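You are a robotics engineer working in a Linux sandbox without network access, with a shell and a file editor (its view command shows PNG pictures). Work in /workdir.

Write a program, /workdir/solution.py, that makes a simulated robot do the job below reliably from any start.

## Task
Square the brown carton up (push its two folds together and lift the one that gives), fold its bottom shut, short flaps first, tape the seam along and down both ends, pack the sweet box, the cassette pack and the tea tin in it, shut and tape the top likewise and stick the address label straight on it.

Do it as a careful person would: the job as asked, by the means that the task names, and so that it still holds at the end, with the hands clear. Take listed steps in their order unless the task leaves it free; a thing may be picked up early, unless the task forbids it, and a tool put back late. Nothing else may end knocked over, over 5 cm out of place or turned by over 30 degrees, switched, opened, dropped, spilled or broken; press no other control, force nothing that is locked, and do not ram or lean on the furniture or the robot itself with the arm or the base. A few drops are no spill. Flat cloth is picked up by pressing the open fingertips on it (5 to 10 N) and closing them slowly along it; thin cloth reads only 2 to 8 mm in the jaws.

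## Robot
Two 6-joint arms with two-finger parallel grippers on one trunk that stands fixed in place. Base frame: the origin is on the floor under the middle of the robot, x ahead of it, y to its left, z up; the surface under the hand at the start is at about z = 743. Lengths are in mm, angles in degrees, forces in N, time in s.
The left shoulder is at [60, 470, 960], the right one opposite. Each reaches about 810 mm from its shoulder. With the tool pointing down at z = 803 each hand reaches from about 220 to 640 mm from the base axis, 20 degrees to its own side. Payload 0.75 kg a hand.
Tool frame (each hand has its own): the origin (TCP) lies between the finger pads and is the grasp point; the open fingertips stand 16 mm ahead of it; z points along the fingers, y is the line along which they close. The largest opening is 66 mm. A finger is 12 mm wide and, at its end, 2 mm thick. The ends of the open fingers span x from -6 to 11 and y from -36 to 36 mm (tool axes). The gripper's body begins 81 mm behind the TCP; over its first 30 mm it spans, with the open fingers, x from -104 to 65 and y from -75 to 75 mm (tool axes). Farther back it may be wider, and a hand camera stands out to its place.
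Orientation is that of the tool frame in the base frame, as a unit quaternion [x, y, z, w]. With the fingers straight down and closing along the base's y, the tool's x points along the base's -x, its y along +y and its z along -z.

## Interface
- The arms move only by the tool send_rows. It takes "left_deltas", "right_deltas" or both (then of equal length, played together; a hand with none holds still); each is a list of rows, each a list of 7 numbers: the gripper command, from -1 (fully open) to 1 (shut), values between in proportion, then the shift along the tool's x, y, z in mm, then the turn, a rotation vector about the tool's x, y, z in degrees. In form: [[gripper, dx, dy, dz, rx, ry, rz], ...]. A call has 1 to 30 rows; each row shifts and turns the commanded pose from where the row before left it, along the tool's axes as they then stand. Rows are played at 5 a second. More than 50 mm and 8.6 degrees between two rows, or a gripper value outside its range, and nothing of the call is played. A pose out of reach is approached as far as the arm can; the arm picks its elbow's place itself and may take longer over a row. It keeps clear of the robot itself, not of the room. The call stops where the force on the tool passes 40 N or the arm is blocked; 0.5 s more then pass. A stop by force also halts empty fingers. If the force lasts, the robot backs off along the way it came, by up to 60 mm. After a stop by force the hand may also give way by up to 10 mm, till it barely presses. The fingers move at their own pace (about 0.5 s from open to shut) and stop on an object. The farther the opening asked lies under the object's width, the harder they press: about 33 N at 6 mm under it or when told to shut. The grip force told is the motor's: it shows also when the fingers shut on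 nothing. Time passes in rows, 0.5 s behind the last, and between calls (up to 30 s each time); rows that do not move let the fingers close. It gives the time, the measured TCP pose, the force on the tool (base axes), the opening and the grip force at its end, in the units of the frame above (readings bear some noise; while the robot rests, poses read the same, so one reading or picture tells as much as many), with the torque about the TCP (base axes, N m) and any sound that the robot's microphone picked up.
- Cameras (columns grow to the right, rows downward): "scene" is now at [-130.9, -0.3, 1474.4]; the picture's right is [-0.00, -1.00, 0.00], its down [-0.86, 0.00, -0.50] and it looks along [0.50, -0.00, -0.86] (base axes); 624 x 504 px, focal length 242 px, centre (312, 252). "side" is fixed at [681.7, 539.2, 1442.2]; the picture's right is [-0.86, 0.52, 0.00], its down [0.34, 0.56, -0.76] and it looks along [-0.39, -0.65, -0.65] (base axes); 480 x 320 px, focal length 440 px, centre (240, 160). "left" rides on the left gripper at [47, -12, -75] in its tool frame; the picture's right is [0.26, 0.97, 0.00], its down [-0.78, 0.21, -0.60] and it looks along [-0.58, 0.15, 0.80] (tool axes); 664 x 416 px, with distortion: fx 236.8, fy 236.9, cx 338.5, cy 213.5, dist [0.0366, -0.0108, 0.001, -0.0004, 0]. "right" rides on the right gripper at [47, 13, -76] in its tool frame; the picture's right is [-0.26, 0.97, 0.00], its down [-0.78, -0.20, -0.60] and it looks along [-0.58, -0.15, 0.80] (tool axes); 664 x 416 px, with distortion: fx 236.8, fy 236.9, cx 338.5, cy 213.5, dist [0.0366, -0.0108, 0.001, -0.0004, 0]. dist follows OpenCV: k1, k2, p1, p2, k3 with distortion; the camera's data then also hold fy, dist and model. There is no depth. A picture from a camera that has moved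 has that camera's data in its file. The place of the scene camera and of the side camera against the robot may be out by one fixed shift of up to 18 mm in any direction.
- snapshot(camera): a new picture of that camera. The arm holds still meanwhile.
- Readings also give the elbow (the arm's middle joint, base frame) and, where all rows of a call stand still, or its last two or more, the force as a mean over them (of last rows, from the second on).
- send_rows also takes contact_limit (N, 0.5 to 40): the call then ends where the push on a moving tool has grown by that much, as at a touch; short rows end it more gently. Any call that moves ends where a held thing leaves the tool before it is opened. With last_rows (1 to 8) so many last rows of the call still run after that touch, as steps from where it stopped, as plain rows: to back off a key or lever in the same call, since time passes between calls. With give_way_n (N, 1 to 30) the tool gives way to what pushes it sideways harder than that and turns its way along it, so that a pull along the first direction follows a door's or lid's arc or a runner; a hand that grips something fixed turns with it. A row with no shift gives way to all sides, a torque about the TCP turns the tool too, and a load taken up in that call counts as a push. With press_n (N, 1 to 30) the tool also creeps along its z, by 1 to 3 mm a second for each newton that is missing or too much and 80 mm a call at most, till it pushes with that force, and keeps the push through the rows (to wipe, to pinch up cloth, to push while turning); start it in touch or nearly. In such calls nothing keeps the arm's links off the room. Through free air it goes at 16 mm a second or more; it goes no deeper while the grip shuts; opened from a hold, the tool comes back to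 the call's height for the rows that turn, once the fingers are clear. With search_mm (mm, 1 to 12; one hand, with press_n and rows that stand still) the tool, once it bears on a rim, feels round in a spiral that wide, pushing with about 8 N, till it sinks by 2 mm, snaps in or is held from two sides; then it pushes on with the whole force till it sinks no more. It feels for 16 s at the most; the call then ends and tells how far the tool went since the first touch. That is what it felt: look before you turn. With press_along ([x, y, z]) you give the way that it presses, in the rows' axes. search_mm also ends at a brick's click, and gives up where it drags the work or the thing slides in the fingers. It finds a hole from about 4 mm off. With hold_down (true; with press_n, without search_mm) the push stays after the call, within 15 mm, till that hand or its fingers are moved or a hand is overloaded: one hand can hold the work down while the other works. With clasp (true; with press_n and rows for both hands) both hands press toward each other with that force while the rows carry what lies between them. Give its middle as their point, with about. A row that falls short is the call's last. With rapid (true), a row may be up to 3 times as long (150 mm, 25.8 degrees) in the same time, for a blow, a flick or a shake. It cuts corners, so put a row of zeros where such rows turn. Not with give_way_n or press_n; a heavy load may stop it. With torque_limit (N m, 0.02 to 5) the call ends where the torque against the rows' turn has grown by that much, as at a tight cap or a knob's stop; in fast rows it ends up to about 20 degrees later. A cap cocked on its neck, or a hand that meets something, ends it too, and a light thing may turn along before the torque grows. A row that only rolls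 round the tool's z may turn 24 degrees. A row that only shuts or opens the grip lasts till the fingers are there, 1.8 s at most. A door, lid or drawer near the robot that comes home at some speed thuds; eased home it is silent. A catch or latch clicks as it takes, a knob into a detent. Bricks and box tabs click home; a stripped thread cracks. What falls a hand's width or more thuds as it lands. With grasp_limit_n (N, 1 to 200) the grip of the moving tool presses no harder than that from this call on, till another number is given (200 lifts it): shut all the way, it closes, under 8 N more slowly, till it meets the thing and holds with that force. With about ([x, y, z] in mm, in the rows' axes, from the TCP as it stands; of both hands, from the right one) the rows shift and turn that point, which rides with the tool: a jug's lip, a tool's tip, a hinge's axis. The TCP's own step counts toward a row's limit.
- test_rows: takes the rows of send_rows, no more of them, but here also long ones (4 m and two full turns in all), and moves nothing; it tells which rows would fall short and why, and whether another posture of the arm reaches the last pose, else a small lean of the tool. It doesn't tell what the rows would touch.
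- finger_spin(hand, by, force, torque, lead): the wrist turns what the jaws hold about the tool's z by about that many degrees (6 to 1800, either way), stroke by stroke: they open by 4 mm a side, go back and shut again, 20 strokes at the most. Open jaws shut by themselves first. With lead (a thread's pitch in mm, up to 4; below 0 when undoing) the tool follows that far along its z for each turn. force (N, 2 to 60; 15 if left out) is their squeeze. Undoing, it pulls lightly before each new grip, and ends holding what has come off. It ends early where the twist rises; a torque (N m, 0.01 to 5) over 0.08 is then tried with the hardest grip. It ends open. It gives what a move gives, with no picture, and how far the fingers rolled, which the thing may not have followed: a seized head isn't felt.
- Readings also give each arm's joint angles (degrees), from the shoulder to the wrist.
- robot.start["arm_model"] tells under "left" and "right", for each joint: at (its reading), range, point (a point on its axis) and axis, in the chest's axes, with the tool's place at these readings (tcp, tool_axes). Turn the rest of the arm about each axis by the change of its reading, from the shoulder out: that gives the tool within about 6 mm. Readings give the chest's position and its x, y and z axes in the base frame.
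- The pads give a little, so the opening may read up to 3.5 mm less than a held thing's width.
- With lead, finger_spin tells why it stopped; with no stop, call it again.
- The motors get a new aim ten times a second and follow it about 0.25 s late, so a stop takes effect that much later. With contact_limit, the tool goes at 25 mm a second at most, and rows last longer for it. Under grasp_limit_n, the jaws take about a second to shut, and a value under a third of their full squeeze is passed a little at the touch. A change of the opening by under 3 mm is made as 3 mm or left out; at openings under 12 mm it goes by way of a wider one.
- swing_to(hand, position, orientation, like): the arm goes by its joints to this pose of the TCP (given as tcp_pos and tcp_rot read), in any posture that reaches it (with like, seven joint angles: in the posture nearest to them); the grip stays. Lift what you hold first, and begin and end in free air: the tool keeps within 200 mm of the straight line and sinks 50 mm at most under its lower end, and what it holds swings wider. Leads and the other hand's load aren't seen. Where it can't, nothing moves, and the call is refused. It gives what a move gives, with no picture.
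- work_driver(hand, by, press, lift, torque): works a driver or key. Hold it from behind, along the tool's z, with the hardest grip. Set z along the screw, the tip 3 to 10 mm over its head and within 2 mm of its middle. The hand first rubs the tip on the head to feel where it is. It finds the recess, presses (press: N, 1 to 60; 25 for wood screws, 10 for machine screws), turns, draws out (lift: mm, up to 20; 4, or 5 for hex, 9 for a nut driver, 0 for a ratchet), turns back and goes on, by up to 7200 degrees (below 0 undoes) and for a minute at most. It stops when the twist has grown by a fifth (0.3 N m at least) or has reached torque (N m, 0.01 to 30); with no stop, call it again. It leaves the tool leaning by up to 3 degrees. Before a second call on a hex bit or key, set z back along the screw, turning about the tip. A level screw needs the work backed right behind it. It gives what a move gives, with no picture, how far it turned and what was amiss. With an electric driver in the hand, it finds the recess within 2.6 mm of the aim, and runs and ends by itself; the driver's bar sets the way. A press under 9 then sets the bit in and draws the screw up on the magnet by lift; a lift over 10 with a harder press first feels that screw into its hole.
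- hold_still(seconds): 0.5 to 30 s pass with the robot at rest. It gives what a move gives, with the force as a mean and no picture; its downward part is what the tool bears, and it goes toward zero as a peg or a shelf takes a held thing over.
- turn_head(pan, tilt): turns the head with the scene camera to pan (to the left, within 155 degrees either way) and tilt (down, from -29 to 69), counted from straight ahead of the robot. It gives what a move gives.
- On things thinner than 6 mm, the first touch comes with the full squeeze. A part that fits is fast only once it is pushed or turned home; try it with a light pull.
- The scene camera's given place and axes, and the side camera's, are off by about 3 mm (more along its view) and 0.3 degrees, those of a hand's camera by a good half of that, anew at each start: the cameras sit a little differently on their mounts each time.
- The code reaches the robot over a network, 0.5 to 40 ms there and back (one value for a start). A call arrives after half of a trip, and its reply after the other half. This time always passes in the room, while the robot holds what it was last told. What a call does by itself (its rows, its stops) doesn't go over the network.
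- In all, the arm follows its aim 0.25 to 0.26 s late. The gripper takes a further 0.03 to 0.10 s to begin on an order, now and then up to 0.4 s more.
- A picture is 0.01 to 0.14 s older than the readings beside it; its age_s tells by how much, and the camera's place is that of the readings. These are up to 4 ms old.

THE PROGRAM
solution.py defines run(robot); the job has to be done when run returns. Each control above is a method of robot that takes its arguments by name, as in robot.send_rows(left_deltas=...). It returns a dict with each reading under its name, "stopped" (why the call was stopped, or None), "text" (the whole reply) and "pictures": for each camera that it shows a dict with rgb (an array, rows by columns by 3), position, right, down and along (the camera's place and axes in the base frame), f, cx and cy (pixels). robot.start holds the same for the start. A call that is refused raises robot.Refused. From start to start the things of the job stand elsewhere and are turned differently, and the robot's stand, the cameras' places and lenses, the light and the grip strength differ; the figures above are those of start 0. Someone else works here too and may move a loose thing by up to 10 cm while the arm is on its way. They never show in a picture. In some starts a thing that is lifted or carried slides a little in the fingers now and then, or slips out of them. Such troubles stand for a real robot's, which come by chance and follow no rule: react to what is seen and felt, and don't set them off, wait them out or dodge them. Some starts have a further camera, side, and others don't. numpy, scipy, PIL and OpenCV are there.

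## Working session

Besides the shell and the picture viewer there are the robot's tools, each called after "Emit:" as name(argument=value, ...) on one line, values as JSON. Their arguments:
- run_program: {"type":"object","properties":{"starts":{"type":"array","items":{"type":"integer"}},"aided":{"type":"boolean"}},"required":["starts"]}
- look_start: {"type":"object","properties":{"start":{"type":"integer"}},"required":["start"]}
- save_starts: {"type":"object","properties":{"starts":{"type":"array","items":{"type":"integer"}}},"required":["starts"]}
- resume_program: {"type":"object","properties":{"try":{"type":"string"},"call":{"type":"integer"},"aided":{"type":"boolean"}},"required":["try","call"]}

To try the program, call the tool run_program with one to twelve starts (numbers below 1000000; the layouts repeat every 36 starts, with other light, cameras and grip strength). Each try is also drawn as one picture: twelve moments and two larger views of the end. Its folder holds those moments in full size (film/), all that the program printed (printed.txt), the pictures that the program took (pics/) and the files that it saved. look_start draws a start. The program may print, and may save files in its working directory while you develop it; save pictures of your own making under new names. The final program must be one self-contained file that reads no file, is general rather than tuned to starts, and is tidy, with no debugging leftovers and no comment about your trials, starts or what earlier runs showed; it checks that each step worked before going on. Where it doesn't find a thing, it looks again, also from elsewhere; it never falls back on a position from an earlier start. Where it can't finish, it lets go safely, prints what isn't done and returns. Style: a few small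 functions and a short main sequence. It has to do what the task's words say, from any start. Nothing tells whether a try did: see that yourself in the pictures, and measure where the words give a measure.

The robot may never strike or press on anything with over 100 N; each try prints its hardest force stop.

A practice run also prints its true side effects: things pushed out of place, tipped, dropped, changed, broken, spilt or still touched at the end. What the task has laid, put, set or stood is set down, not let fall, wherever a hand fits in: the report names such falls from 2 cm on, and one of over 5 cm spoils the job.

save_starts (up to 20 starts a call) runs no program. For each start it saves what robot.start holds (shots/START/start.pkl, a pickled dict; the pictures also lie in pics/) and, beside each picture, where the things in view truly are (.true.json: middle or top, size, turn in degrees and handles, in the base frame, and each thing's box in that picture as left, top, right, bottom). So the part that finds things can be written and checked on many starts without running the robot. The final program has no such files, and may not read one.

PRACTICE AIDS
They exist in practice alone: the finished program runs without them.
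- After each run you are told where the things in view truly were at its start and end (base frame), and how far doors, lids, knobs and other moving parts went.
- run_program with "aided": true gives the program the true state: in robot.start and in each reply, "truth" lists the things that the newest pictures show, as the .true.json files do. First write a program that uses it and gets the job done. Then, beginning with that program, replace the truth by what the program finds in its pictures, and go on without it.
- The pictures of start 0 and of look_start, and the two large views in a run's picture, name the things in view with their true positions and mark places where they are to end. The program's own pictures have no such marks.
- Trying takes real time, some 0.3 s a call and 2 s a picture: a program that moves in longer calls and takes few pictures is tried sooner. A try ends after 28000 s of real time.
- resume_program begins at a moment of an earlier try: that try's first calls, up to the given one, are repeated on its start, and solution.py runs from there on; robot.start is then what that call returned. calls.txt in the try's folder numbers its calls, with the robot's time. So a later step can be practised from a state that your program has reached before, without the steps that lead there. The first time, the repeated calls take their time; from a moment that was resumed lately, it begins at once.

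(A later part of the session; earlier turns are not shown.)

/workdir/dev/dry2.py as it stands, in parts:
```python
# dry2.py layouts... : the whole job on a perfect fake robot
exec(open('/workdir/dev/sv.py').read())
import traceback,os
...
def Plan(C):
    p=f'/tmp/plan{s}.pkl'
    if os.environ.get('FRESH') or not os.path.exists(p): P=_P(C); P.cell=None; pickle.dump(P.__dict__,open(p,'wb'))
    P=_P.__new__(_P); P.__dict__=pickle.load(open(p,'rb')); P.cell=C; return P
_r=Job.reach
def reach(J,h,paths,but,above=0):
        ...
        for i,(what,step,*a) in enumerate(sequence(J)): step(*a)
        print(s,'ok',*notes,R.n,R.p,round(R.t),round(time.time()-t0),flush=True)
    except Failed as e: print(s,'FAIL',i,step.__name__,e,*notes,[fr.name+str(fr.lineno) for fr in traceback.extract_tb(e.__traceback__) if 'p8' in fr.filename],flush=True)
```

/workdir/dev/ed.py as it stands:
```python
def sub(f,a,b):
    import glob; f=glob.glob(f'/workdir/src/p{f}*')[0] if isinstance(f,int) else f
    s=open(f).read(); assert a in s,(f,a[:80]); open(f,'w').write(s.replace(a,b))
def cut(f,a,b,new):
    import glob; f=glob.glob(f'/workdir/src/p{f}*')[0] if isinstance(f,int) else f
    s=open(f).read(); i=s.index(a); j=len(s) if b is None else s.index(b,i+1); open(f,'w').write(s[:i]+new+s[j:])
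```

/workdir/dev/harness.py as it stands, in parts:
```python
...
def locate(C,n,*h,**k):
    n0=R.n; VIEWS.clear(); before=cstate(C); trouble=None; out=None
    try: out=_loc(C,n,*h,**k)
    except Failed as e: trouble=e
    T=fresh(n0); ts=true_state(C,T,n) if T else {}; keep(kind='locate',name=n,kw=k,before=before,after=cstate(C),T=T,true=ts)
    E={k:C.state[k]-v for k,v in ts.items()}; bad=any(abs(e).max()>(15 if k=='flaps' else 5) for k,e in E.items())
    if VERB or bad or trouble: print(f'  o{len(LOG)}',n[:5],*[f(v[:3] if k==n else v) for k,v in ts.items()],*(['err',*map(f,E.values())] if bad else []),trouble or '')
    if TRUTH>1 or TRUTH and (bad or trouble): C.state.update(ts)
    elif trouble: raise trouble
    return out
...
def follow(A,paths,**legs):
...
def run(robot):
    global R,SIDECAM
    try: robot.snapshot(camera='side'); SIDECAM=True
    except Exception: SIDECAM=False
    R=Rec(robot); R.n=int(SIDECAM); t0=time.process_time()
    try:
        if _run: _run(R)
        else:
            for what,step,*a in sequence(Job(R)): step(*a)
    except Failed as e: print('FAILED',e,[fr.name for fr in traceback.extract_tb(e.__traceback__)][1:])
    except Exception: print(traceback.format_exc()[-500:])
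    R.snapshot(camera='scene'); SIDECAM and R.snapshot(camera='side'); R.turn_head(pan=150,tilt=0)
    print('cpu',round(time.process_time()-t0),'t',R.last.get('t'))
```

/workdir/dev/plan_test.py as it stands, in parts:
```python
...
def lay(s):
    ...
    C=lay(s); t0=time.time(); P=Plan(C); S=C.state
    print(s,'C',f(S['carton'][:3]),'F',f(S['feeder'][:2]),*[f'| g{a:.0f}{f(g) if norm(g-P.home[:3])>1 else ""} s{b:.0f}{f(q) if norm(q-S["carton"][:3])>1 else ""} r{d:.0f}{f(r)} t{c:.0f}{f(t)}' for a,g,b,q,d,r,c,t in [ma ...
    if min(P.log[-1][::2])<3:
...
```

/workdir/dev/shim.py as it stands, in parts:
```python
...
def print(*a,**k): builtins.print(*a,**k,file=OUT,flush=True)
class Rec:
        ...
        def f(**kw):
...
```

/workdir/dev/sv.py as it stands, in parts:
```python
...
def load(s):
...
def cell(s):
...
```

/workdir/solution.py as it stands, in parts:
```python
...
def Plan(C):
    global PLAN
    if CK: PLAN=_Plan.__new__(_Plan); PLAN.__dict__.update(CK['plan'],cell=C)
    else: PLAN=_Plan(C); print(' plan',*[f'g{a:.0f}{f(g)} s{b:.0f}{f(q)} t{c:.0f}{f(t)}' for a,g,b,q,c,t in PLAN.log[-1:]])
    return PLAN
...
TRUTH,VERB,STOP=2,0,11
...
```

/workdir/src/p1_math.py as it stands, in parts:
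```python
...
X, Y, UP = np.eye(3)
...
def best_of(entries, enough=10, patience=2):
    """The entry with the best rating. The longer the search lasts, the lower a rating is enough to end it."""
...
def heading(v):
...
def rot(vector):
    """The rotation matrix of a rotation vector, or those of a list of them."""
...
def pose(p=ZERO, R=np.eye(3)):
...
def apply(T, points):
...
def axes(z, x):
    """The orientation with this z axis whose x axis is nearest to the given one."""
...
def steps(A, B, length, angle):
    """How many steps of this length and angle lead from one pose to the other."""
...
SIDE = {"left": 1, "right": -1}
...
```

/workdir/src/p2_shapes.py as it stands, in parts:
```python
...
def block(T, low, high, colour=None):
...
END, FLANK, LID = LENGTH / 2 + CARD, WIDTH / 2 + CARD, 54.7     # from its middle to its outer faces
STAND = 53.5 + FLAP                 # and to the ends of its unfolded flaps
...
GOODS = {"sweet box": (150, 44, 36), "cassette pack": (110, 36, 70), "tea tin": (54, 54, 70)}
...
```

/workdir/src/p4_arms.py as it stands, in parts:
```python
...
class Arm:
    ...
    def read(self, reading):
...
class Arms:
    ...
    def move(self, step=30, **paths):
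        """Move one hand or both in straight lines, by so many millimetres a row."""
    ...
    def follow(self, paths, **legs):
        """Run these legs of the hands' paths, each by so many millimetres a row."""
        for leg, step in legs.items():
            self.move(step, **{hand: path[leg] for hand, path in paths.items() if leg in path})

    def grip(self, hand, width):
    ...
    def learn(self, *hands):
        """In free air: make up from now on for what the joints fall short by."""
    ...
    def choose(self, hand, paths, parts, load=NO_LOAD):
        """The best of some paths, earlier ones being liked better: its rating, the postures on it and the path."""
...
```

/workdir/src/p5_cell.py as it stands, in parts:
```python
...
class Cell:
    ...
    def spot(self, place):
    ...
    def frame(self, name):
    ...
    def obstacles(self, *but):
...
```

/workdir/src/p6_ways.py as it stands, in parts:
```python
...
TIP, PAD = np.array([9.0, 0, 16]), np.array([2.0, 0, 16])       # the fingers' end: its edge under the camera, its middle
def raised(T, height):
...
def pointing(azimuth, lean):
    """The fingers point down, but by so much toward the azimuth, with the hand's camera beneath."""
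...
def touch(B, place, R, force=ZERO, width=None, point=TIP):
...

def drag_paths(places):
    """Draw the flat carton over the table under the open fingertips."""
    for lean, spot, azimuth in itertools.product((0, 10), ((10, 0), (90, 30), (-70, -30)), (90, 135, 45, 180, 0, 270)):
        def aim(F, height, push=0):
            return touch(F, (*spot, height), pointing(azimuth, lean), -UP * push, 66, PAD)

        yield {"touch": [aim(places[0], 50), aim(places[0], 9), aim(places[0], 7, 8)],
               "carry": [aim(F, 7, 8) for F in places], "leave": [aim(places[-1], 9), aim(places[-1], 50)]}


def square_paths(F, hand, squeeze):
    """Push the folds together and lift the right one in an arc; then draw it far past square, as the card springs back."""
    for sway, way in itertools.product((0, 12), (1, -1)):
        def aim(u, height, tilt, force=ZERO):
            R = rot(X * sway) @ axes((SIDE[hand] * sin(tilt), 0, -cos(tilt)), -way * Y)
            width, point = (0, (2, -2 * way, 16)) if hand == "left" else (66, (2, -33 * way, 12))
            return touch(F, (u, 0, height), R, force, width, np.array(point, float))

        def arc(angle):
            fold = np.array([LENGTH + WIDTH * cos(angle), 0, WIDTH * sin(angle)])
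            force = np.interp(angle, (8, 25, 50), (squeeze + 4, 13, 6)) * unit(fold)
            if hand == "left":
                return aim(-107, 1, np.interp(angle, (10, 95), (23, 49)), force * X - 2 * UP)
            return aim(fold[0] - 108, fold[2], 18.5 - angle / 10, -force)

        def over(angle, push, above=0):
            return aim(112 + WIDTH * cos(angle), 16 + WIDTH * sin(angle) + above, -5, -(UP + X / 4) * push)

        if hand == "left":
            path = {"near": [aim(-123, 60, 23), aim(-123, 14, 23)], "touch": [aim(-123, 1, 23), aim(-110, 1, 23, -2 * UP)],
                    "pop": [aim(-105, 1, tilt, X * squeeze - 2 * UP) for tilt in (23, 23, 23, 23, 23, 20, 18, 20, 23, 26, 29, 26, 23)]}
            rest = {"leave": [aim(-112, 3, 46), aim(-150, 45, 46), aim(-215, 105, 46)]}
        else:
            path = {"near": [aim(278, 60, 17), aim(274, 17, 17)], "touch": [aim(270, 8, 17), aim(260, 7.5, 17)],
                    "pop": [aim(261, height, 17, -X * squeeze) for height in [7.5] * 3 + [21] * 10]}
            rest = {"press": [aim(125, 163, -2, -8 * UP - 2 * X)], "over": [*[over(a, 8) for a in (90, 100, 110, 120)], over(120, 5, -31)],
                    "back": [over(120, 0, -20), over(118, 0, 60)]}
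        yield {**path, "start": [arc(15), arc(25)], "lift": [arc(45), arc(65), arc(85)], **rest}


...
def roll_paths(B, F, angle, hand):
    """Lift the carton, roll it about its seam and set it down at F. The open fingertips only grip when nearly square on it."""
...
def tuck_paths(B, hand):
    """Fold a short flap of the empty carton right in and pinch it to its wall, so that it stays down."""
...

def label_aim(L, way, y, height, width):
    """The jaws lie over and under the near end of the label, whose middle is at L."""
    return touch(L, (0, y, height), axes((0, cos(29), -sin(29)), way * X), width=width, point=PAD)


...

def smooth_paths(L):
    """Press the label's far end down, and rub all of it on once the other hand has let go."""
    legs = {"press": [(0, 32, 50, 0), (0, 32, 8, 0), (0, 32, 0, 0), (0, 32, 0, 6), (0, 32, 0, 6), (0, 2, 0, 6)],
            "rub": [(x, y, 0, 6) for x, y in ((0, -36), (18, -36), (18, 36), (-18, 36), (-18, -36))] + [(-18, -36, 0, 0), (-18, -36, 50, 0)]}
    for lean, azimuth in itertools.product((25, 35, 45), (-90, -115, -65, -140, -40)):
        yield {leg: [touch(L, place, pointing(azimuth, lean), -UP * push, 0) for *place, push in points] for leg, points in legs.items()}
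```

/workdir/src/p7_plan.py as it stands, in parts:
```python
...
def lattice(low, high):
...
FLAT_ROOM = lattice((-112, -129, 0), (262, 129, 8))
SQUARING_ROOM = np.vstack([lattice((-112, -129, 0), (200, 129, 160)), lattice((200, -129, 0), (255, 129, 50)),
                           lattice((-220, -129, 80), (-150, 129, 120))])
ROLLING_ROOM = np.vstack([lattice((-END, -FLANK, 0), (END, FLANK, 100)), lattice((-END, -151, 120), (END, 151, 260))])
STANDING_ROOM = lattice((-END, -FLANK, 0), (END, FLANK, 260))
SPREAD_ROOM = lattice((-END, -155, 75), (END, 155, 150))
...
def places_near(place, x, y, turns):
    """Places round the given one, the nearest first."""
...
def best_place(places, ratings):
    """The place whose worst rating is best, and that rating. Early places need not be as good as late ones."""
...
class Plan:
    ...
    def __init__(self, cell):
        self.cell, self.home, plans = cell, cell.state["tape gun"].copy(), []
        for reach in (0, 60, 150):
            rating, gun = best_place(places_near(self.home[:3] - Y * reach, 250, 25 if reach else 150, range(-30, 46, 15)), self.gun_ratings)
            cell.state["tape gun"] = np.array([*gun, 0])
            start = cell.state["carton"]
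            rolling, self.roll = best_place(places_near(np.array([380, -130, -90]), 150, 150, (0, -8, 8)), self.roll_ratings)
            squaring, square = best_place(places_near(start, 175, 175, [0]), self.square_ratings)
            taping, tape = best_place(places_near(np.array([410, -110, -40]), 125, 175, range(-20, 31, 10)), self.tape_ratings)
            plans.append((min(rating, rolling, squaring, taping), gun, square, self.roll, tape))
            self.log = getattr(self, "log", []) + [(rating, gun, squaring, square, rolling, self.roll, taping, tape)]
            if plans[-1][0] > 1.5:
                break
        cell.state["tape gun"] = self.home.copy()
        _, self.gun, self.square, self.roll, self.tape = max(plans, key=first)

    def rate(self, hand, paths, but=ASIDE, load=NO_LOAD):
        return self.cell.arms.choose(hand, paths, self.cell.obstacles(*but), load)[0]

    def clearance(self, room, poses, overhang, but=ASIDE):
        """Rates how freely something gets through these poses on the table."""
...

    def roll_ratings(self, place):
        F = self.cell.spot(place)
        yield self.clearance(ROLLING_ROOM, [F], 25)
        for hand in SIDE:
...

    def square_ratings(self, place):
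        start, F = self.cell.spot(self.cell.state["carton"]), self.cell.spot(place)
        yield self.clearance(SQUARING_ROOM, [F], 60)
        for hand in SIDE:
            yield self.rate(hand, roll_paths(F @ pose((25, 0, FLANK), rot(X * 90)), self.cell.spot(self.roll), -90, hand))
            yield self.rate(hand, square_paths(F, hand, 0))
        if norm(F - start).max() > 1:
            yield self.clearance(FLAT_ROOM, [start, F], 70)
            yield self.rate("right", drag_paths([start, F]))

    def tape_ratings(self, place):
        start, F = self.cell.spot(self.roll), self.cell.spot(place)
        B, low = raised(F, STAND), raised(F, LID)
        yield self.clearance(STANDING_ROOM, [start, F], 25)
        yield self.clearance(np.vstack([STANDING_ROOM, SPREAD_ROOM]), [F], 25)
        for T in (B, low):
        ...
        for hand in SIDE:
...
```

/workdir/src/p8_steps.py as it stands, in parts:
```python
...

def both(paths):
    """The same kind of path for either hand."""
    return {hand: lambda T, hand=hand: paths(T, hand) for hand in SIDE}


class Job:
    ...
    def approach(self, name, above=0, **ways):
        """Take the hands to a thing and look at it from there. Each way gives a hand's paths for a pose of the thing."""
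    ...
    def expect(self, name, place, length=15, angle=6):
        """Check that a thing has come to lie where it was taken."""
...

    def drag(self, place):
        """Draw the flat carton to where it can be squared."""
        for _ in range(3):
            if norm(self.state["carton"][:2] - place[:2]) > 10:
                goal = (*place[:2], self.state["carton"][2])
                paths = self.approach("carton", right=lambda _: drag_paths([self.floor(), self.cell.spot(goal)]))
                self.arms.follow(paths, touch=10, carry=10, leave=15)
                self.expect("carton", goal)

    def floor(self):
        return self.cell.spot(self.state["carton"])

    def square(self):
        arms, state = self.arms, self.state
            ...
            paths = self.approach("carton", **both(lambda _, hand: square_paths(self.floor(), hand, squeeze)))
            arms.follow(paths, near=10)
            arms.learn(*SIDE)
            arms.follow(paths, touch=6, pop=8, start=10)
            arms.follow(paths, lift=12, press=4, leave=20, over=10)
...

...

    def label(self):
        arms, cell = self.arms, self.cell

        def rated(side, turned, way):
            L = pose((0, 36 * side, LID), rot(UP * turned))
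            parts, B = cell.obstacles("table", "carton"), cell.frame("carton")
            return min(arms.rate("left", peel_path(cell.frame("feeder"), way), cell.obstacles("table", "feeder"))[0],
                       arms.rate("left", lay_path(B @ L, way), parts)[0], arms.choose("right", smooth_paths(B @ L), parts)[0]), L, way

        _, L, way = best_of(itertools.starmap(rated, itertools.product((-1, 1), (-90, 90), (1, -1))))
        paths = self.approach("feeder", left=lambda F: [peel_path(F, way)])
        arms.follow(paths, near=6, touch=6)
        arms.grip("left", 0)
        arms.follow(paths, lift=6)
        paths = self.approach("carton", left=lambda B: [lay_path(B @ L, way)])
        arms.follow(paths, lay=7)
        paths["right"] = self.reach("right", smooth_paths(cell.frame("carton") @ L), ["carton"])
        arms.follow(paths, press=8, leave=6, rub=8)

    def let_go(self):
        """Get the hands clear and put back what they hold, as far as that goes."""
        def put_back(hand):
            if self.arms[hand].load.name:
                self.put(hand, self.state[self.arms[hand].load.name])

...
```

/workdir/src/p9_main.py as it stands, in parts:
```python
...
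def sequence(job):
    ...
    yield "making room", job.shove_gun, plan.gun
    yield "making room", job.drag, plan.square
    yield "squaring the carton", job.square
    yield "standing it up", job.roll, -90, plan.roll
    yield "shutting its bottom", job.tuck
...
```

```bash
cd /workdir && python3 - <<'EOF'
exec(open('dev/ed.py').read())
cut(6,'def drag_paths','def square_paths','''def drag_paths(start, goal, hand):
    """Draw the flat carton over the table under the fingertips. One hand shifts it; it takes both to turn it."""
    ways = itertools.product([-90], (10, 14), (0, 30, -30)) if hand == "left" else itertools.product([100], (5, 12), (180, 140, 90, 270))
    for u, lean, azimuth in ways:
        def aim(F, height, push=0):
            return touch(F, (u, 0, height), pointing(azimuth, lean), -UP * push, 0, PAD)

        yield {"near": [aim(start, 55), aim(start, 22)], "touch": [aim(start, 9), aim(start, 7, 7)],
               "carry": [aim(goal, 7, 7)], "leave": [aim(goal, 12), aim(goal, 55)]}


def unturned(start, goal):
    """Where the flat carton is drawn to before it is turned."""
    return pose(apply(goal, X * 30) - apply(start, X * 30)) @ start


''')
cut(8,'    def drag(','    def floor','''    def drag(self, place):
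        """Draw the flat carton to where it can be squared, and turn it there."""
        goal = self.cell.spot(place)
        for _ in range(4):
            if steps(self.floor(), goal, 12, 4) == 1:
                return
            halfway = unturned(self.floor(), goal)
            hands, end = (["right"], halfway) if steps(self.floor(), halfway, 30, 1) > 1 else (SIDE, goal)
            paths = self.approach("carton", **both(lambda _, hand: drag_paths(self.floor(), end, hand), hands))
            self.arms.follow(paths, near=12, touch=6, carry=10, leave=15)
            self.expect("carton", (*end[:2, 3], heading(end[:3, 0])))

''')
sub(8,'def both(paths):','def both(paths, hands=SIDE):'); sub(8,'paths(T, hand) for hand in SIDE}','paths(T, hand) for hand in hands}')
sub(8,'arms.follow(paths, near=10)\n            arms.learn(*SIDE)\n            arms.follow(paths, touch','arms.follow(paths, near=10, touch')
sub(8,'arms.follow(paths, near=10)\n        arms.learn("right")\n        arms.follow(paths, up','arms.follow(paths, near=10, up')
sub(4,'''            self.move(step, **{hand: path[leg] for hand, path in paths.items() if leg in path})
''','''            moves = {hand: path[leg] for hand, path in paths.items() if leg in path}
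            self.move(step, **moves)
            if leg == "near":
                self.learn(*moves)
''')
sub(4,'''each by so many millimetres a row."""
        for leg''','''each by so many millimetres a row. The leg "near" ends in free air."""
        for leg''')
cut(7,'            start = cell.state["carton"]','    def rate','''            squaring, self.square = best_place(places_near(np.array([380, -130, -90]), 150, 150, (0, -8, 8)), self.square_ratings)
            taping, tape = best_place(places_near(np.array([410, -110, -40]), 125, 175, range(-20, 31, 10)), self.tape_ratings)
            plans.append((min(rating, squaring, taping), gun, self.square, tape))
            self.log = getattr(self, "log", []) + [(rating, gun, squaring, self.square, taping, tape)]
            if plans[-1][0] > 1.5:
                break
        cell.state["tape gun"] = self.home.copy()
        _, self.gun, self.square, self.tape = max(plans, key=first)

''')
cut(7,'    def roll_ratings','    def tape_ratings','''    def square_ratings(self, place):
        start, F = self.cell.spot(self.cell.state["carton"]), self.cell.spot(place)
        halfway = unturned(start, F)
        yield self.clearance(SQUARING_ROOM, [F], 60)
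        yield self.clearance(FLAT_ROOM, [start, halfway, F], 70) + 4
        for hand in SIDE:
            yield self.rate(hand, tuck_paths(raised(F, STAND), hand))
            yield self.rate(hand, roll_paths(raised(F, STAND), F, -180, hand))
            yield self.rate(hand, roll_paths(F @ pose((20, 0, FLANK), rot(X * 90)), F, -90, hand))
            yield self.rate(hand, square_paths(F, hand, 0))
            yield self.rate(hand, drag_paths(halfway, F, hand))
        yield self.rate("right", drag_paths(start, halfway, "right"))

''')
cut(7,'SQUARING_ROOM = ','STANDING_ROOM','''SQUARING_ROOM = np.vstack([lattice((-112, -129, 0), (200, 129, 160)), lattice((200, -129, 0), (255, 129, 50)),
                           lattice((-220, -129, 80), (-150, 129, 120)), lattice((-END, -151, 120), (END, 151, 260))])
''')
sub(9,'plan.roll','plan.square')
sub('dev/harness.py'," r{d:.0f}{f(r)} t{c:.0f}{f(t)}' for a,g,b,q,d,r,c,t in"," t{c:.0f}{f(t)}' for a,g,b,q,c,t in")
sub('dev/plan_test.py'," r{d:.0f}{f(r)} t{c:.0f}{f(t)}' for a,g,b,q,d,r,c,t in"," t{c:.0f}{f(t)}' for a,g,b,q,c,t in")
sub('dev/plan_test.py',"    print(s,'C'","    if min(P.log[-1][::2])<2: print(s,'C'")
sub('dev/plan_test.py',"<3:","<2:")
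EOF
./pall; FRESH=1 ./dall
```

```text
Traceback (most recent call last):
  File "/workdir/dev/plan_test.py", line 6, in <module>
    C=lay(s); t0=time.time(); P=Plan(C); S=C.state
                                ~~~~^^^
  File "/workdir/src/p7_plan.py", line 48, in __init__
    taping, tape = best_place(places_near(np.array([410, -110, -40]), 125, 175, range(-20, 31, 10)), self.tape_ratings)
                   ~~~~~~~~~~^^^^^^^^^^^^^^^^^^^^^^^^^^^^^^^^^^^^^^^^^^^^^^^^^^^^^^^^^^^^^^^^^^^^^^^^^^^^^^^^^^^^^^^^^^
  File "/workdir/src/p7_plan.py", line 28, in best_place
    for rating in ratings(place):
                  ~~~~~~~^^^^^^^
  File "/workdir/src/p7_plan.py", line 88, in tape_ratings
    start, F = self.cell.spot(self.roll), self.cell.spot(place)
                              ^^^^^^^^^
AttributeError: 'Plan' object has no attribute 'roll'
Traceback (most recent call last):
  File "/workdir/dev/plan_test.py", line 6, in <module>
    C=lay(s); t0=time.time(); P=Plan(C); S=C.state
                                ~~~~^^^
  File "/workdir/src/p7_plan.py", line 48, in __init__
    taping, tape = best_place(places_near(np.array([410, -110, -40]), 125, 175, range(-20, 31, 10)), self.tape_ratings)
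                   ~~~~~~~~~~^^^^^^^^^^^^^^^^^^^^^^^^^^^^^^^^^^^^^^^^^^^^^^^^^^^^^^^^^^^^^^^^^^^^^^^^^^^^^^^^^^^^^^^^^^
  File "/workdir/src/p7_plan.py", line 28, in best_place
    for rating in ratings(place):
                  ~~~~~~~^^^^^^^
  File "/workdir/src/p7_plan.py", line 88, in tape_ratings
    start, F = self.cell.spot(self.roll), self.cell.spot(place)
                              ^^^^^^^^^
AttributeError: 'Plan' object has no attribute 'roll'
Traceback (most recent call last):
  File "/workdir/dev/dry2.py", line 38, in <module>
    for i,(what,step,*a) in enumerate(sequence(J)): step(*a)
                            ~~~~~~~~~^^^^^^^^^^^^^
  File "/workdir/src/p9_main.py", line 7, in sequence
    plan = Plan(job.cell)
  File "/workdir/dev/dry2.py", line 27, in Plan
    if os.environ.get(FRESH) or not os.path.exists(p): P=_P(C); P.cell=None; pickle.dump(P.__dict__,open(p,wb))
                                                           ~~^^^
  File "/workdir/src/p7_plan.py", line 48, in __init__
    taping, tape = best_place(places_near(np.array([410, -110, -40]), 125, 175, range(-20, 31, 10)), self.tape_ratings)
                   ~~~~~~~~~~^^^^^^^^^^^^^^^^^^^^^^^^^^^^^^^^^^^^^^^^^^^^^^^^^^^^^^^^^^^^^^^^^^^^^^^^^^^^^^^^^^^^^^^^^^
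  File "/workdir/src/p7_plan.py", line 28, in best_place
    for rating in ratings(place):
                  ~~~~~~~^^^^^^^
  File "/workdir/src/p7_plan.py", line 88, in tape_ratings
    start, F = self.cell.spot(self.roll), self.cell.spot(place)
                              ^^^^^^^^^
AttributeError: Plan object has no attribute roll
Traceback (most recent call last):
  File "/workdir/dev/dry2.py", line 38, in <module>
    for i,(what,step,*a) in enumerate(sequence(J)): step(*a)
                            ~~~~~~~~~^^^^^^^^^^^^^
  File "/workdir/src/p9_main.py", line 7, in sequence
    plan = Plan(job.cell)
  File "/workdir/dev/dry2.py", line 27, in Plan
    if os.environ.get(FRESH) or not os.path.exists(p): P=_P(C); P.cell=None; pickle.dump(P.__dict__,open(p,wb))
                                                           ~~^^^
  File "/workdir/src/p7_plan.py", line 48, in __init__
    taping, tape = best_place(places_near(np.array([410, -110, -40]), 125, 175, range(-20, 31, 10)), self.tape_ratings)
                   ~~~~~~~~~~^^^^^^^^^^^^^^^^^^^^^^^^^^^^^^^^^^^^^^^^^^^^^^^^^^^^^^^^^^^^^^^^^^^^^^^^^^^^^^^^^^^^^^^^^^
  File "/workdir/src/p7_plan.py", line 28, in best_place
    for rating in ratings(place):
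                  ~~~~~~~^^^^^^^
  File "/workdir/src/p7_plan.py", line 88, in tape_ratings
    start, F = self.cell.spot(self.roll), self.cell.spot(place)
                              ^^^^^^^^^
AttributeError: Plan object has no attribute roll
```

```bash
cd /workdir && sed -i 's/self.roll)/self.square)/' src/p7_plan.py && sed -i '1i import sys; sys.tracebacklimit=-2; sys.excepthook=lambda t,e,b:print(t.__name__,e,[(x.filename[-12:],x.lineno) for x in __import__("traceback").extract_tb(b,99)][-4:])' dev/sv.py && python3 - <<'EOF'
exec(open('dev/ed.py').read())
sub('dev/sv.py','sys.tracebacklimit=-2; ','')
sub('dev/dry2.py',"P.cell=C; return P","P.cell=C; notes.append(f(max(P.log,key=lambda l:min(l[::2]))[::2])); return P")
sub('dev/dry2.py',"R.n,R.p,round(R.t),","")
EOF
FRESH=1 ./dall
```

```text
0 FAIL 22 label the left hand does not get at the feeder (5 6 1) label/l:-8 [label231, approach32, reach24]
1 FAIL 22 label the left hand does not get at the feeder (11 5 8) label/l:-24 [label231, approach32, reach24]
2 ok (11 6 8) 6
3 FAIL 22 label the left hand does not get at the feeder (11 3 -3) flare/l:-3 label/l:-19 [label231, approach32, reach24]
4 FAIL 22 label the left hand does not get at the feeder (11 5 3) label/l:-11 [label231, approach32, reach24]
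5 ok (11 6 5) 6
6 ok (10 6 5) 8
7 ok (10 6 8) label/l:-4 6
8 FAIL 22 label the left hand does not get at the feeder (6 6 3) label/l:-33 [label231, approach32, reach24]
9 ok (11 -2 -3) label/l:-3 19
11 ok (11 4 8) 8
12 ok (8 6 5) shelve/r:-3 shelve/r:-2 9
13 ok (6 6 8) 6
14 ok (11 4 4) 6
15 FAIL 22 label the left hand does not get at the feeder (11 6 -4) tape/r:-4 label/l:-8 [label231, approach32, reach24]
16 ok (6 6 8) label/l:-2 6
17 ok (11 6 7) label/l:-4 6
18 ok (4 5 8) 8
19 ok (11 6 8) 7
20 ok (7 6 8) 6
21 ok (11 -5 -3) square/l:-5 label/l:-2 24
22 ok (3 6 2) label/l:-3 6
23 ok (11 5 4) 7
24 ok (10 6 7) 7
25 ok (3 6 8) 10
26 FAIL 22 label the left hand does not get at the feeder (11 6 5) label/l:-22 [label231, approach32, reach24]
27 FAIL 22 label the left hand does not get at the feeder (11 2 8) label/l:-39 [label231, approach32, reach24]
28 ok (11 6 6) 7
29 ok (11 6 8) 6
30 ok (11 6 6) 7
31 FAIL 14 slide the left hand does not get at the carton (11 3 1) slide/l:-12 [slide161, approach32, reach24]
32 ok (11 2 8) 7
33 ok (11 6 6) 7
34 FAIL 22 label the left hand does not get at the feeder (11 6 1) label/l:-8 [label231, approach32, reach24]
35 ok (6 6 8) 7
```

```bash
cd /workdir && python3 - <<'EOF'
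exec(open('dev/ed.py').read())
cut(6,'def label_aim','def smooth_paths','''def label_aim(L, R, y, height, width):
    """The jaws lie over and under the near end of the label, whose middle is at L."""
    return touch(L, (0, y, height), R, width=width, point=PAD - 9 * UP)


def label_grips():
    for azimuth, way in itertools.product((0, 25, -25, 50, -50, 75, -75), (1, -1)):
        yield rot(X * -29) @ rot(UP * azimuth) @ axes(Y, way * X)


def peel_path(feeder, R):
    L = feeder @ pose((0, -38.5, 75))
    return {"near": [label_aim(L, R, -80, 8, 26), label_aim(L, R, -68, 8, 26)], "touch": [label_aim(L, R, -35, 8, 26)],
            "lift": [label_aim(L, R, -35, 34, 0), label_aim(L, R, -43, 80, 0)]}


def lay_path(L, R):
    return {"lay": [label_aim(L, R, *place, 0) for place in ((-22, 80), (-22, 46), (-30, 29), (-34, 16), (-35, 10))],
            "leave": [label_aim(L, R, *place, 14) for place in ((-35, 15), (-35, 15), (-35, 15), (-68, 15), (-100, 45))]}


''')
sub(6,'(-90, -115, -65, -140, -40))','(-90, -115, -65, -140, -40, -165, -15))')
cut(8,'    def label(','    def let_go','''    def label(self):
        """One hand peels the label and lays it on a long flap; the other one presses it on."""
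        arms, cell = self.arms, self.cell
        B = cell.frame("carton")
        parts = [*cell.obstacles("table", "carton"), block(B, (-END, -FLANK, -LID), (END, FLANK, LID - 16))]

        def rated(R, hands):
            peeling = arms.rate(hands[0], peel_path(cell.frame("feeder"), R), cell.obstacles("table", "feeder"))[0]
            places = [pose((0, 36 * side, LID), rot(UP * turned)) for side in (-1, 1) for turned in (-90, 90)]
            laying, L = max(((min(arms.rate(hands[0], lay_path(B @ L, R), parts)[0],
                                  arms.choose(hands[1], smooth_paths(B @ L), parts[:-1])[0]), L) for L in places), key=first)
            return min(peeling, laying), R, hands, L

        _, R, (hand, other), L = best_of(itertools.starmap(rated, itertools.product(label_grips(), itertools.permutations(SIDE))), 4)
        paths = self.approach("feeder", **{hand: lambda F: [peel_path(F, R)]})
        arms.follow(paths, near=6, touch=6)
        arms.grip(hand, 0)
        arms.follow(paths, lift=6)
        paths = self.approach("carton", **{hand: lambda B: [lay_path(B @ L, R)]})
        arms.follow(paths, lay=7)
        paths[other] = self.reach(other, smooth_paths(cell.frame("carton") @ L), ["carton"])
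        arms.follow(paths, press=8, leave=6, rub=8)

''')
EOF
cat > /tmp/t.py <<'EOF'
__name__='x'; exec(open('/workdir/dev/plan_test.py').read())
for s in (0,1,3,4,7,8,15,26,27,31,34):
    C=lay(s); A=C.arms; P=pickle.load(open(f'/tmp/plan{s}.pkl','rb')); S=C.state; S['carton'][:3]=P['tape']; C.lying=False; C.lower=90; S['square'][0]=90; S['flaps'][:]=90
    print(s,f(S['feeder'][:3]),f(P['tape']),*[h[0]+f([max(A.rate(h,peel_path(C.frame('feeder'),R),C.obstacles('table','feeder',*GOODS,*b))[0] for R in list(label_grips())[i:i+2]) for i in range(0,14,2)]) for b in([],['carton']) for h in SIDE])
EOF
OMP_NUM_THREADS=1 timeout 100 python3 /tmp/t.py
```

```text
0 (562 -3 -82) (385 -185 -40) l(-8 -42 0 -84 12 -118 10) r(-12 -14 -2 -14 -48 -24 -87) l(3 -42 11 -84 12 -118 10) r(11 12 -2 12 -48 8 -87)
1 (596 146 -46) (410 -110 -40) l(-24 -66 -8 -99 -1 -121 8) r(-12 -11 -10 -31 -48 -70 -90) l(-24 -66 9 -99 11 -121 10) r(2 -2 -10 -31 -48 -70 -90)
3 (562 -26 -77) (385 -185 -50) l(-19 -63 -10 -104 3 -136 9) r(-15 -14 -8 -14 -27 -24 -68) l(-19 -63 9 -104 12 -136 9) r(11 12 7 11 -27 8 -68)
4 (586 -34 -89) (385 -185 -40) l(-13 -45 0 -89 12 -125 5) r(-13 -14 -7 -14 -54 -24 -93) l(0 -45 11 -89 12 -125 5) r(11 11 -7 12 -54 10 -93)
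7 (687 145 -65) (410 -110 -40) l(-4 -52 11 -94 12 -128 9) r(-36 -28 -65 -42 -106 -75 -148) l(-4 -52 11 -94 12 -128 9) r(-36 -28 -65 -42 -106 -75 -148)
8 (647 -22 -79) (385 -110 -50) l(-33 -77 -13 -120 -3 -155 -2) r(-13 -10 -9 -14 -55 -8 -96) l(-33 -77 1 -120 6 -155 -2) r(10 12 -9 9 -55 -6 -96)
15 (572 -109 -101) (385 -85 -40) l(-8 -50 -14 -94 -14 -134 -8) r(-15 -14 -8 -14 -45 -21 -80) l(-7 -50 7 -94 6 -134 -8) r(11 11 -2 12 -45 10 -80)
26 (643 -61 -93) (385 -85 -30) l(-22 -63 -9 -107 -3 -145 -10) r(-15 -14 -23 -14 -66 -12 -105) l(-22 -63 3 -107 3 -145 -10) r(9 11 -23 12 -66 5 -105)
27 (635 52 -60) (410 -110 -40) l(-39 -84 -12 -122 -7 -150 7) r(-12 -14 -12 -14 -43 -38 -85) l(-39 -84 2 -122 10 -150 8) r(10 9 -3 -3 -43 -38 -85)
31 (603 -67 -97) (360 -110 -20) l(-15 -46 -5 -90 2 -129 -3) r(-15 -14 -19 -10 -61 -22 -98) l(-2 -46 10 -90 9 -129 -3) r(11 11 -19 12 -61 10 -98)
34 (598 -16 -92) (385 -135 -50) l(-8 -34 -5 -78 4 -116 3) r(-12 -14 -29 -14 -72 -24 -110) l(4 -34 11 -78 12 -116 3) r(6 11 -29 12 -72 6 -110)
```

```bash
cd /workdir && python3 - <<'EOF'
exec(open('dev/ed.py').read())
sub('dev/harness.py',"    except Exception: print(traceback.format_exc()[-500:])","    except Exception as e: print(repr(e),[(x.name,x.lineno) for x in traceback.extract_tb(e.__traceback__)][-4:])")
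sub('dev/harness.py',"R.turn_head(pan=150,tilt=0)","R.turn_head(pan=150,tilt=0); R.snapshot(camera='scene')")
sub('dev/harness.py',"*(['err',*map(f,E.values())] if bad else [])","*(['err',*map(f,E.values())] if bad and TRUTH<2 else [])")
EOF
OMP_NUM_THREADS=1 timeout 300 python3 dev/dry2.py 27 16 5 11; ./mk TRUTH=2 MAXF=2
```

```text
27 ok (11 2 8) label/l:-2 8
16 ok (6 6 8) 8
5 ok (11 6 5) 6
11 ok (11 4 8) 7
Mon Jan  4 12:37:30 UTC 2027
```

Emit:
run_program(starts=[5,11,16,27], aided=true)

```text
start 5: the program ran to its end; ended at 454 s after 291 calls; force stops 0; side effects: pc gun is still touched; pc tea is still touched; pc sweet is still touched; pc tapes is still touched; picture: runs/078_start5/film.png
truly, at the start (base frame, mm): brown carton middle [451.0, -71.0, 735.0], turned -57.0 degrees; sweet box middle [362.0, 150.0, 751.0], turned -19.0 degrees; brown carton inside top [411.0, -97.0, 812.0], turned -57.0 degrees; cassette pack middle [386.0, 256.0, 768.0], turned -171.0 degrees; tea tin middle [499.0, 345.0, 768.0], turned 88.0 degrees; address label middle [578.0, 166.0, 808.0], turned -72.0 degrees; brown carton left bottom flap middle [359.0, -89.0, 741.0], turned to 0.0 degrees (shut 90.0, open 0.0); brown carton front bottom flap middle [374.0, -121.0, 735.0], turned to 0.0 degrees (shut 90.0, open 0.0); brown carton left wall middle [432.0, -41.0, 741.0], turned to 2.0 degrees (shut 90.0, open 0.0); brown carton back bottom flap middle [456.0, -246.0, 744.0], turned to 0.0 degrees (shut 90.0, open 0.0); brown carton left top flap middle [505.0, 6.0, 741.0], turned to 0.0 degrees (shut 90.0, open 0.0); brown carton back wall middle [533.0, -196.0, 744.0], turned to 178.0 degrees (shut 90.0, open 0.0); brown carton front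 top flap middle [527.0, -21.0, 735.0], turned to 0.0 degrees (shut 90.0, open 0.0); brown carton back top flap middle [609.0, -146.0, 744.0], turned to 0.0 degrees (shut 90.0, open 0.0); label feeder middle [614.0, 178.0, 771.0], turned -72.0 degrees; red tape gun middle [495.0, -461.0, 762.0], turned 36.0 degrees
truly, at the end (base frame, mm): brown carton middle [513.0, -198.0, 862.0], turned 10.0 degrees; sweet box middle [-55.0, 0.0, 851.0], turned -180.0 degrees; brown carton inside top [500.0, -122.0, 909.0], turned 10.0 degrees; cassette pack middle [71.0, -87.0, 868.0], turned 179.0 degrees; tea tin middle [69.0, 76.0, 868.0], turned 88.0 degrees; address label middle [578.0, 166.0, 808.0], turned -72.0 degrees; red tape gun middle [604.0, -470.0, 940.0], turned 3.0 degrees; brown carton front bottom flap middle [509.0, -171.0, 941.0], turned to 46.8 degrees (shut 90.0, open 0.0); brown carton front top flap middle [513.0, -197.0, 771.0], turned to 1.1 degrees (shut 90.0, open 0.0); brown carton left bottom flap middle [426.0, -134.0, 913.0], turned to 87.2 degrees (shut 90.0, open 0.0); brown carton right bottom flap middle [571.0, -111.0, 911.0], turned to 90.3 degrees (shut 90.0, open 0.0); brown carton right wall middle [609.0, -103.0, 862.0], turned to 91.3 degrees (shut 90.0, open 0.0); brown carton right top flap middle [608.0, -104.0, 775.0], turned to 1.4 degrees (shut 90.0, open 0.0); brown carton back bottom flap middle [485.0, -57.0, 952.0], turned to 14.6 degrees (shut 90.0, open 0.0); brown carton leaflet middle [809.0, -139.0, 866.0], turned -88.0 degrees; brown carton back wall middle [483.0, -47.0, 862.0], turned to 88.7 degrees (shut 90.0, open 0.0)
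truly, parts that move: brown carton left bottom flap turns from 90 (shut) to 0 (open) degrees: 0 at the start, 0 to 153.4 on the way, 87.2 at the end; brown carton front bottom flap turns from 90 (shut) to 0 (open) degrees: 0 at the start, -1.5 to 85.2 on the way, 46.8 at the end; brown carton left wall turns from 90 (shut) to 0 (open) degrees: 2 at the start, 2 to 135 on the way, 91.3 at the end; brown carton back bottom flap turns from 90 (shut) to 0 (open) degrees: 0 at the start, -1.4 to 14.6 on the way, 14.6 at the end; brown carton left top flap turns from 90 (shut) to 0 (open) degrees: 0 at the start, 0 to 1.9 on the way, 1.4 at the end; brown carton back wall turns from 90 (shut) to 0 (open) degrees: 178 at the start, 45 to 178 on the way, 88.7 at the end; brown carton front top flap turns from 90 (shut) to 0 (open) degrees: 0 at the start, 0 to 4.2 on the way, 1.1 at the end; brown carton back top flap turns from 90 (shut) to 0 (open) degrees: 0 at the start, -2.3 to 0.7 on the way, -0 at the end

start 11: the program ran to its end; ended at 249 s after 141 calls; force stops 0; side effects: pc tea on the floor; pc sweet is still touched; pc tapes is still touched; picture: runs/078_start11/film.png
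truly, at the start (base frame, mm): brown carton middle [380.0, 9.0, 745.0], turned -91.0 degrees; sweet box middle [442.0, 231.0, 761.0], turned -141.0 degrees; brown carton inside top [333.0, 9.0, 821.0], turned -91.0 degrees; cassette pack middle [306.0, 297.0, 778.0], turned -71.0 degrees; tea tin middle [585.0, 190.0, 778.0], turned 13.0 degrees; address label middle [552.0, 307.0, 818.0], turned -89.0 degrees; brown carton front bottom flap middle [289.0, 10.0, 745.0], turned to 0.0 degrees (shut 90.0, open 0.0); label feeder middle [590.0, 308.0, 780.0], turned -89.0 degrees; brown carton left bottom flap middle [293.0, 45.0, 751.0], turned to 0.0 degrees (shut 90.0, open 0.0); brown carton back bottom flap middle [287.0, -140.0, 754.0], turned to 0.0 degrees (shut 90.0, open 0.0); brown carton left wall middle [381.0, 44.0, 751.0], turned to 2.0 degrees (shut 90.0, open 0.0); brown carton back wall middle [378.0, -141.0, 754.0], turned to 178.0 degrees (shut 90.0, open 0.0); brown carton left top flap middle [468.0, 43.0, 751.0], turned to 0.0 degrees (shut 90.0, open 0.0); brown carton front top flap middle [472.0, 8.0, 745.0], turned to 0.0 degrees (shut 90.0, open 0.0); brown carton back top flap middle [470.0, -142.0, 754.0], turned to 0.0 degrees (shut 90.0, open 0.0)
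truly, at the end (base frame, mm): sweet box middle [74.0, 76.0, 851.0], turned 30.0 degrees; brown carton inside top [333.0, 9.0, 821.0], turned -91.0 degrees; cassette pack middle [72.0, -85.0, 868.0], turned 179.0 degrees; tea tin middle [279.0, 793.0, 38.0], turned 59.0 degrees; address label middle [552.0, 307.0, 818.0], turned -89.0 degrees; brown carton left wall middle [381.0, 44.0, 751.0], turned to 2.0 degrees (shut 90.0, open 0.0); brown carton left top flap middle [468.0, 42.0, 751.0], turned to 0.4 degrees (shut 90.0, open 0.0); brown carton front top flap middle [471.0, 7.0, 745.0], turned to 0.0 degrees (shut 90.0, open 0.0); brown carton left bottom flap middle [293.0, 45.0, 751.0], turned to 0.0 degrees (shut 90.0, open 0.0); brown carton front bottom flap middle [289.0, 10.0, 745.0], turned to 0.1 degrees (shut 90.0, open 0.0); brown carton back wall middle [378.0, -141.0, 754.0], turned to 178.0 degrees (shut 90.0, open 0.0); brown carton back top flap middle [469.0, -143.0, 754.0], turned to 0.0 degrees (shut 90.0, open 0.0); brown carton back bottom flap middle [287.0, -140.0, 754.0], turned to 0.0 degrees (shut 90.0, open 0.0); brown carton right top flap middle [465.0, -178.0, 747.0], turned to -0.0 degrees (shut 90.0, open 0.0); label feeder middle [590.0, 308.0, 780.0], turned -89.0 degrees; brown carton leaflet middle [788.0, -38.0, 876.0], turned -85.0 degrees
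truly, parts that move: brown carton front bottom flap turns from 90 (shut) to 0 (open) degrees: 0 at the start, 0 to 0.1 on the way, 0.1 at the end; brown carton left bottom flap turns from 90 (shut) to 0 (open) degrees: 0 at the start, 0 to 0 on the way, 0 at the end; brown carton back bottom flap turns from 90 (shut) to 0 (open) degrees: 0 at the start, 0 to 0 on the way, 0 at the end; brown carton left wall turns from 90 (shut) to 0 (open) degrees: 2 at the start, 2 to 2 on the way, 2 at the end; brown carton back wall turns from 90 (shut) to 0 (open) degrees: 178 at the start, 178 to 178 on the way, 178 at the end; brown carton left top flap turns from 90 (shut) to 0 (open) degrees: 0 at the start, 0 to 0.4 on the way, 0.4 at the end; brown carton front top flap turns from 90 (shut) to 0 (open) degrees: 0 at the start, 0 to 0 on the way, 0 at the end; brown carton back top flap turns from 90 (shut) to 0 (open) degrees: 0 at the start, 0 to 0 on the way, 0 at the end

start 16: the program ran to its end; ended at 369 s after 229 calls; force stops 0; side effects: pc tea is still touched; pc sweet is still touched; pc tapes is still touched; picture: runs/078_start16/film.png
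truly, at the start (base frame, mm): brown carton middle [408.0, -167.0, 745.0], turned -87.0 degrees; sweet box middle [375.0, 65.0, 762.0], turned 169.0 degrees; brown carton inside top [361.0, -170.0, 822.0], turned -87.0 degrees; cassette pack middle [509.0, 180.0, 779.0], turned -112.0 degrees; tea tin middle [345.0, 160.0, 779.0], turned 25.0 degrees; address label middle [615.0, 27.0, 819.0], turned -95.0 degrees; brown carton left bottom flap middle [319.0, -137.0, 752.0], turned to 0.0 degrees (shut 90.0, open 0.0); brown carton front bottom flap middle [317.0, -172.0, 745.0], turned to 0.0 degrees (shut 90.0, open 0.0); brown carton left wall middle [406.0, -132.0, 752.0], turned to 2.0 degrees (shut 90.0, open 0.0); brown carton back bottom flap middle [324.0, -322.0, 755.0], turned to 0.0 degrees (shut 90.0, open 0.0); brown carton left top flap middle [494.0, -128.0, 752.0], turned to 0.0 degrees (shut 90.0, open 0.0); brown carton back wall middle [416.0, -317.0, 755.0], turned to 178.0 degrees (shut 90.0, open 0.0); label feeder middle [653.0, 23.0, 781.0], turned -95.0 degrees; brown carton front top flap middle [499.0, -163.0, 745.0], turned to 0.0 degrees (shut 90.0, open 0.0)
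truly, at the end (base frame, mm): brown carton middle [354.0, -252.0, 873.0], turned -93.0 degrees; sweet box middle [-54.0, 4.0, 851.0], turned 0.0 degrees; brown carton inside top [431.0, -257.0, 920.0], turned -93.0 degrees; cassette pack middle [68.0, -83.0, 868.0], turned 180.0 degrees; tea tin middle [68.0, 77.0, 868.0], turned 25.0 degrees; address label middle [615.0, 27.0, 819.0], turned -95.0 degrees; brown carton right bottom flap middle [428.0, -333.0, 919.0], turned to 95.1 degrees (shut 90.0, open 0.0); brown carton back bottom flap middle [508.0, -267.0, 964.0], turned to -1.0 degrees (shut 90.0, open 0.0); brown carton front bottom flap middle [353.0, -252.0, 964.0], turned to -1.3 degrees (shut 90.0, open 0.0); brown carton right wall middle [424.0, -371.0, 873.0], turned to 87.8 degrees (shut 90.0, open 0.0); brown carton left bottom flap middle [434.0, -186.0, 924.0], turned to 86.9 degrees (shut 90.0, open 0.0); brown carton back wall middle [507.0, -267.0, 873.0], turned to 92.2 degrees (shut 90.0, open 0.0); brown carton left wall middle [437.0, -148.0, 873.0], turned to 87.8 degrees (shut 90.0, open 0.0); brown carton right top flap middle [424.0, -371.0, 785.0], turned to 0.5 degrees (shut 90.0, open 0.0); brown carton back top flap middle [507.0, -267.0, 781.0], turned to 0.5 degrees (shut 90.0, open 0.0); brown carton front top flap middle [355.0, -252.0, 781.0], turned to 1.4 degrees (shut 90.0, open 0.0)
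truly, parts that move: brown carton left bottom flap turns from 90 (shut) to 0 (open) degrees: 0 at the start, -1.1 to 155.9 on the way, 86.9 at the end; brown carton front bottom flap turns from 90 (shut) to 0 (open) degrees: 0 at the start, -1.5 to 1.4 on the way, -1.3 at the end; brown carton left wall turns from 90 (shut) to 0 (open) degrees: 2 at the start, 2 to 135 on the way, 87.8 at the end; brown carton back bottom flap turns from 90 (shut) to 0 (open) degrees: 0 at the start, -1.4 to 0.3 on the way, -1 at the end; brown carton left top flap turns from 90 (shut) to 0 (open) degrees: 0 at the start, -0.1 to 0.4 on the way, 0.4 at the end; brown carton back wall turns from 90 (shut) to 0 (open) degrees: 178 at the start, 45 to 178 on the way, 92.2 at the end; brown carton front top flap turns from 90 (shut) to 0 (open) degrees: 0 at the start, 0 to 1.5 on the way, 1.4 at the end; brown carton back top flap turns from 90 (shut) to 0 (open) degrees: 0 at the start, -0.5 to 0.5 on the way, 0.5 at the end

start 27: the program ran to its end; ended at 233 s after 147 calls; force stops 0; side effects: pc tea is still touched; pc sweet is still touched; pc tapes is still touched; picture: runs/078_start27/film.png
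truly, at the start (base frame, mm): brown carton middle [483.0, -235.0, 741.0], turned -55.0 degrees; sweet box middle [462.0, 60.0, 757.0], turned 52.0 degrees; brown carton inside top [445.0, -262.0, 818.0], turned -55.0 degrees; cassette pack middle [313.0, 37.0, 774.0], turned 5.0 degrees; tea tin middle [427.0, 192.0, 774.0], turned 27.0 degrees; address label middle [602.0, 33.0, 814.0], turned -60.0 degrees; brown carton left bottom flap middle [391.0, -256.0, 748.0], turned to 0.0 degrees (shut 90.0, open 0.0); brown carton front bottom flap middle [408.0, -287.0, 741.0], turned to 0.0 degrees (shut 90.0, open 0.0); brown carton left wall middle [463.0, -206.0, 748.0], turned to 2.0 degrees (shut 90.0, open 0.0); brown carton left top flap middle [535.0, -156.0, 748.0], turned to 0.0 degrees (shut 90.0, open 0.0); brown carton front top flap middle [559.0, -183.0, 741.0], turned to 0.0 degrees (shut 90.0, open 0.0); brown carton back bottom flap middle [493.0, -410.0, 750.0], turned to 0.0 degrees (shut 90.0, open 0.0); brown carton back wall middle [569.0, -358.0, 750.0], turned to 178.0 degrees (shut 90.0, open 0.0); brown carton back top flap middle [644.0, -306.0, 750.0], turned to 0.0 degrees (shut 90.0, open 0.0); label feeder middle [635.0, 52.0, 777.0], turned -60.0 degrees
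truly, at the end (base frame, mm): sweet box middle [-51.0, -3.0, 851.0], turned 0.0 degrees; cassette pack middle [71.0, -84.0, 868.0], turned 0.0 degrees; tea tin middle [68.0, 74.0, 868.0], turned 27.0 degrees; address label middle [602.0, 33.0, 814.0], turned -60.0 degrees; brown carton left bottom flap middle [328.0, -235.0, 748.0], turned to 0.0 degrees (shut 90.0, open 0.0); brown carton front bottom flap middle [361.0, -246.0, 741.0], turned to 0.0 degrees (shut 90.0, open 0.0); red tape gun middle [602.0, -633.0, 768.0], turned 45.0 degrees; brown carton back bottom flap middle [508.0, -276.0, 750.0], turned to 0.0 degrees (shut 90.0, open 0.0)
truly, parts that move: brown carton left bottom flap turns from 90 (shut) to 0 (open) degrees: 0 at the start, 0 to 0 on the way, 0 at the end; brown carton front bottom flap turns from 90 (shut) to 0 (open) degrees: 0 at the start, 0 to 0 on the way, 0 at the end; brown carton left wall turns from 90 (shut) to 0 (open) degrees: 2 at the start, 2 to 2 on the way, 2 at the end; brown carton left top flap turns from 90 (shut) to 0 (open) degrees: 0 at the start, 0 to 0 on the way, 0 at the end; brown carton front top flap turns from 90 (shut) to 0 (open) degrees: 0 at the start, 0 to 0 on the way, 0 at the end; brown carton back bottom flap turns from 90 (shut) to 0 (open) degrees: 0 at the start, 0 to 0 on the way, 0 at the end; brown carton back wall turns from 90 (shut) to 0 (open) degrees: 178 at the start, 178 to 178 on the way, 178 at the end; brown carton back top flap turns from 90 (shut) to 0 (open) degrees: 0 at the start, 0 to 0 on the way, 0 at the end
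```

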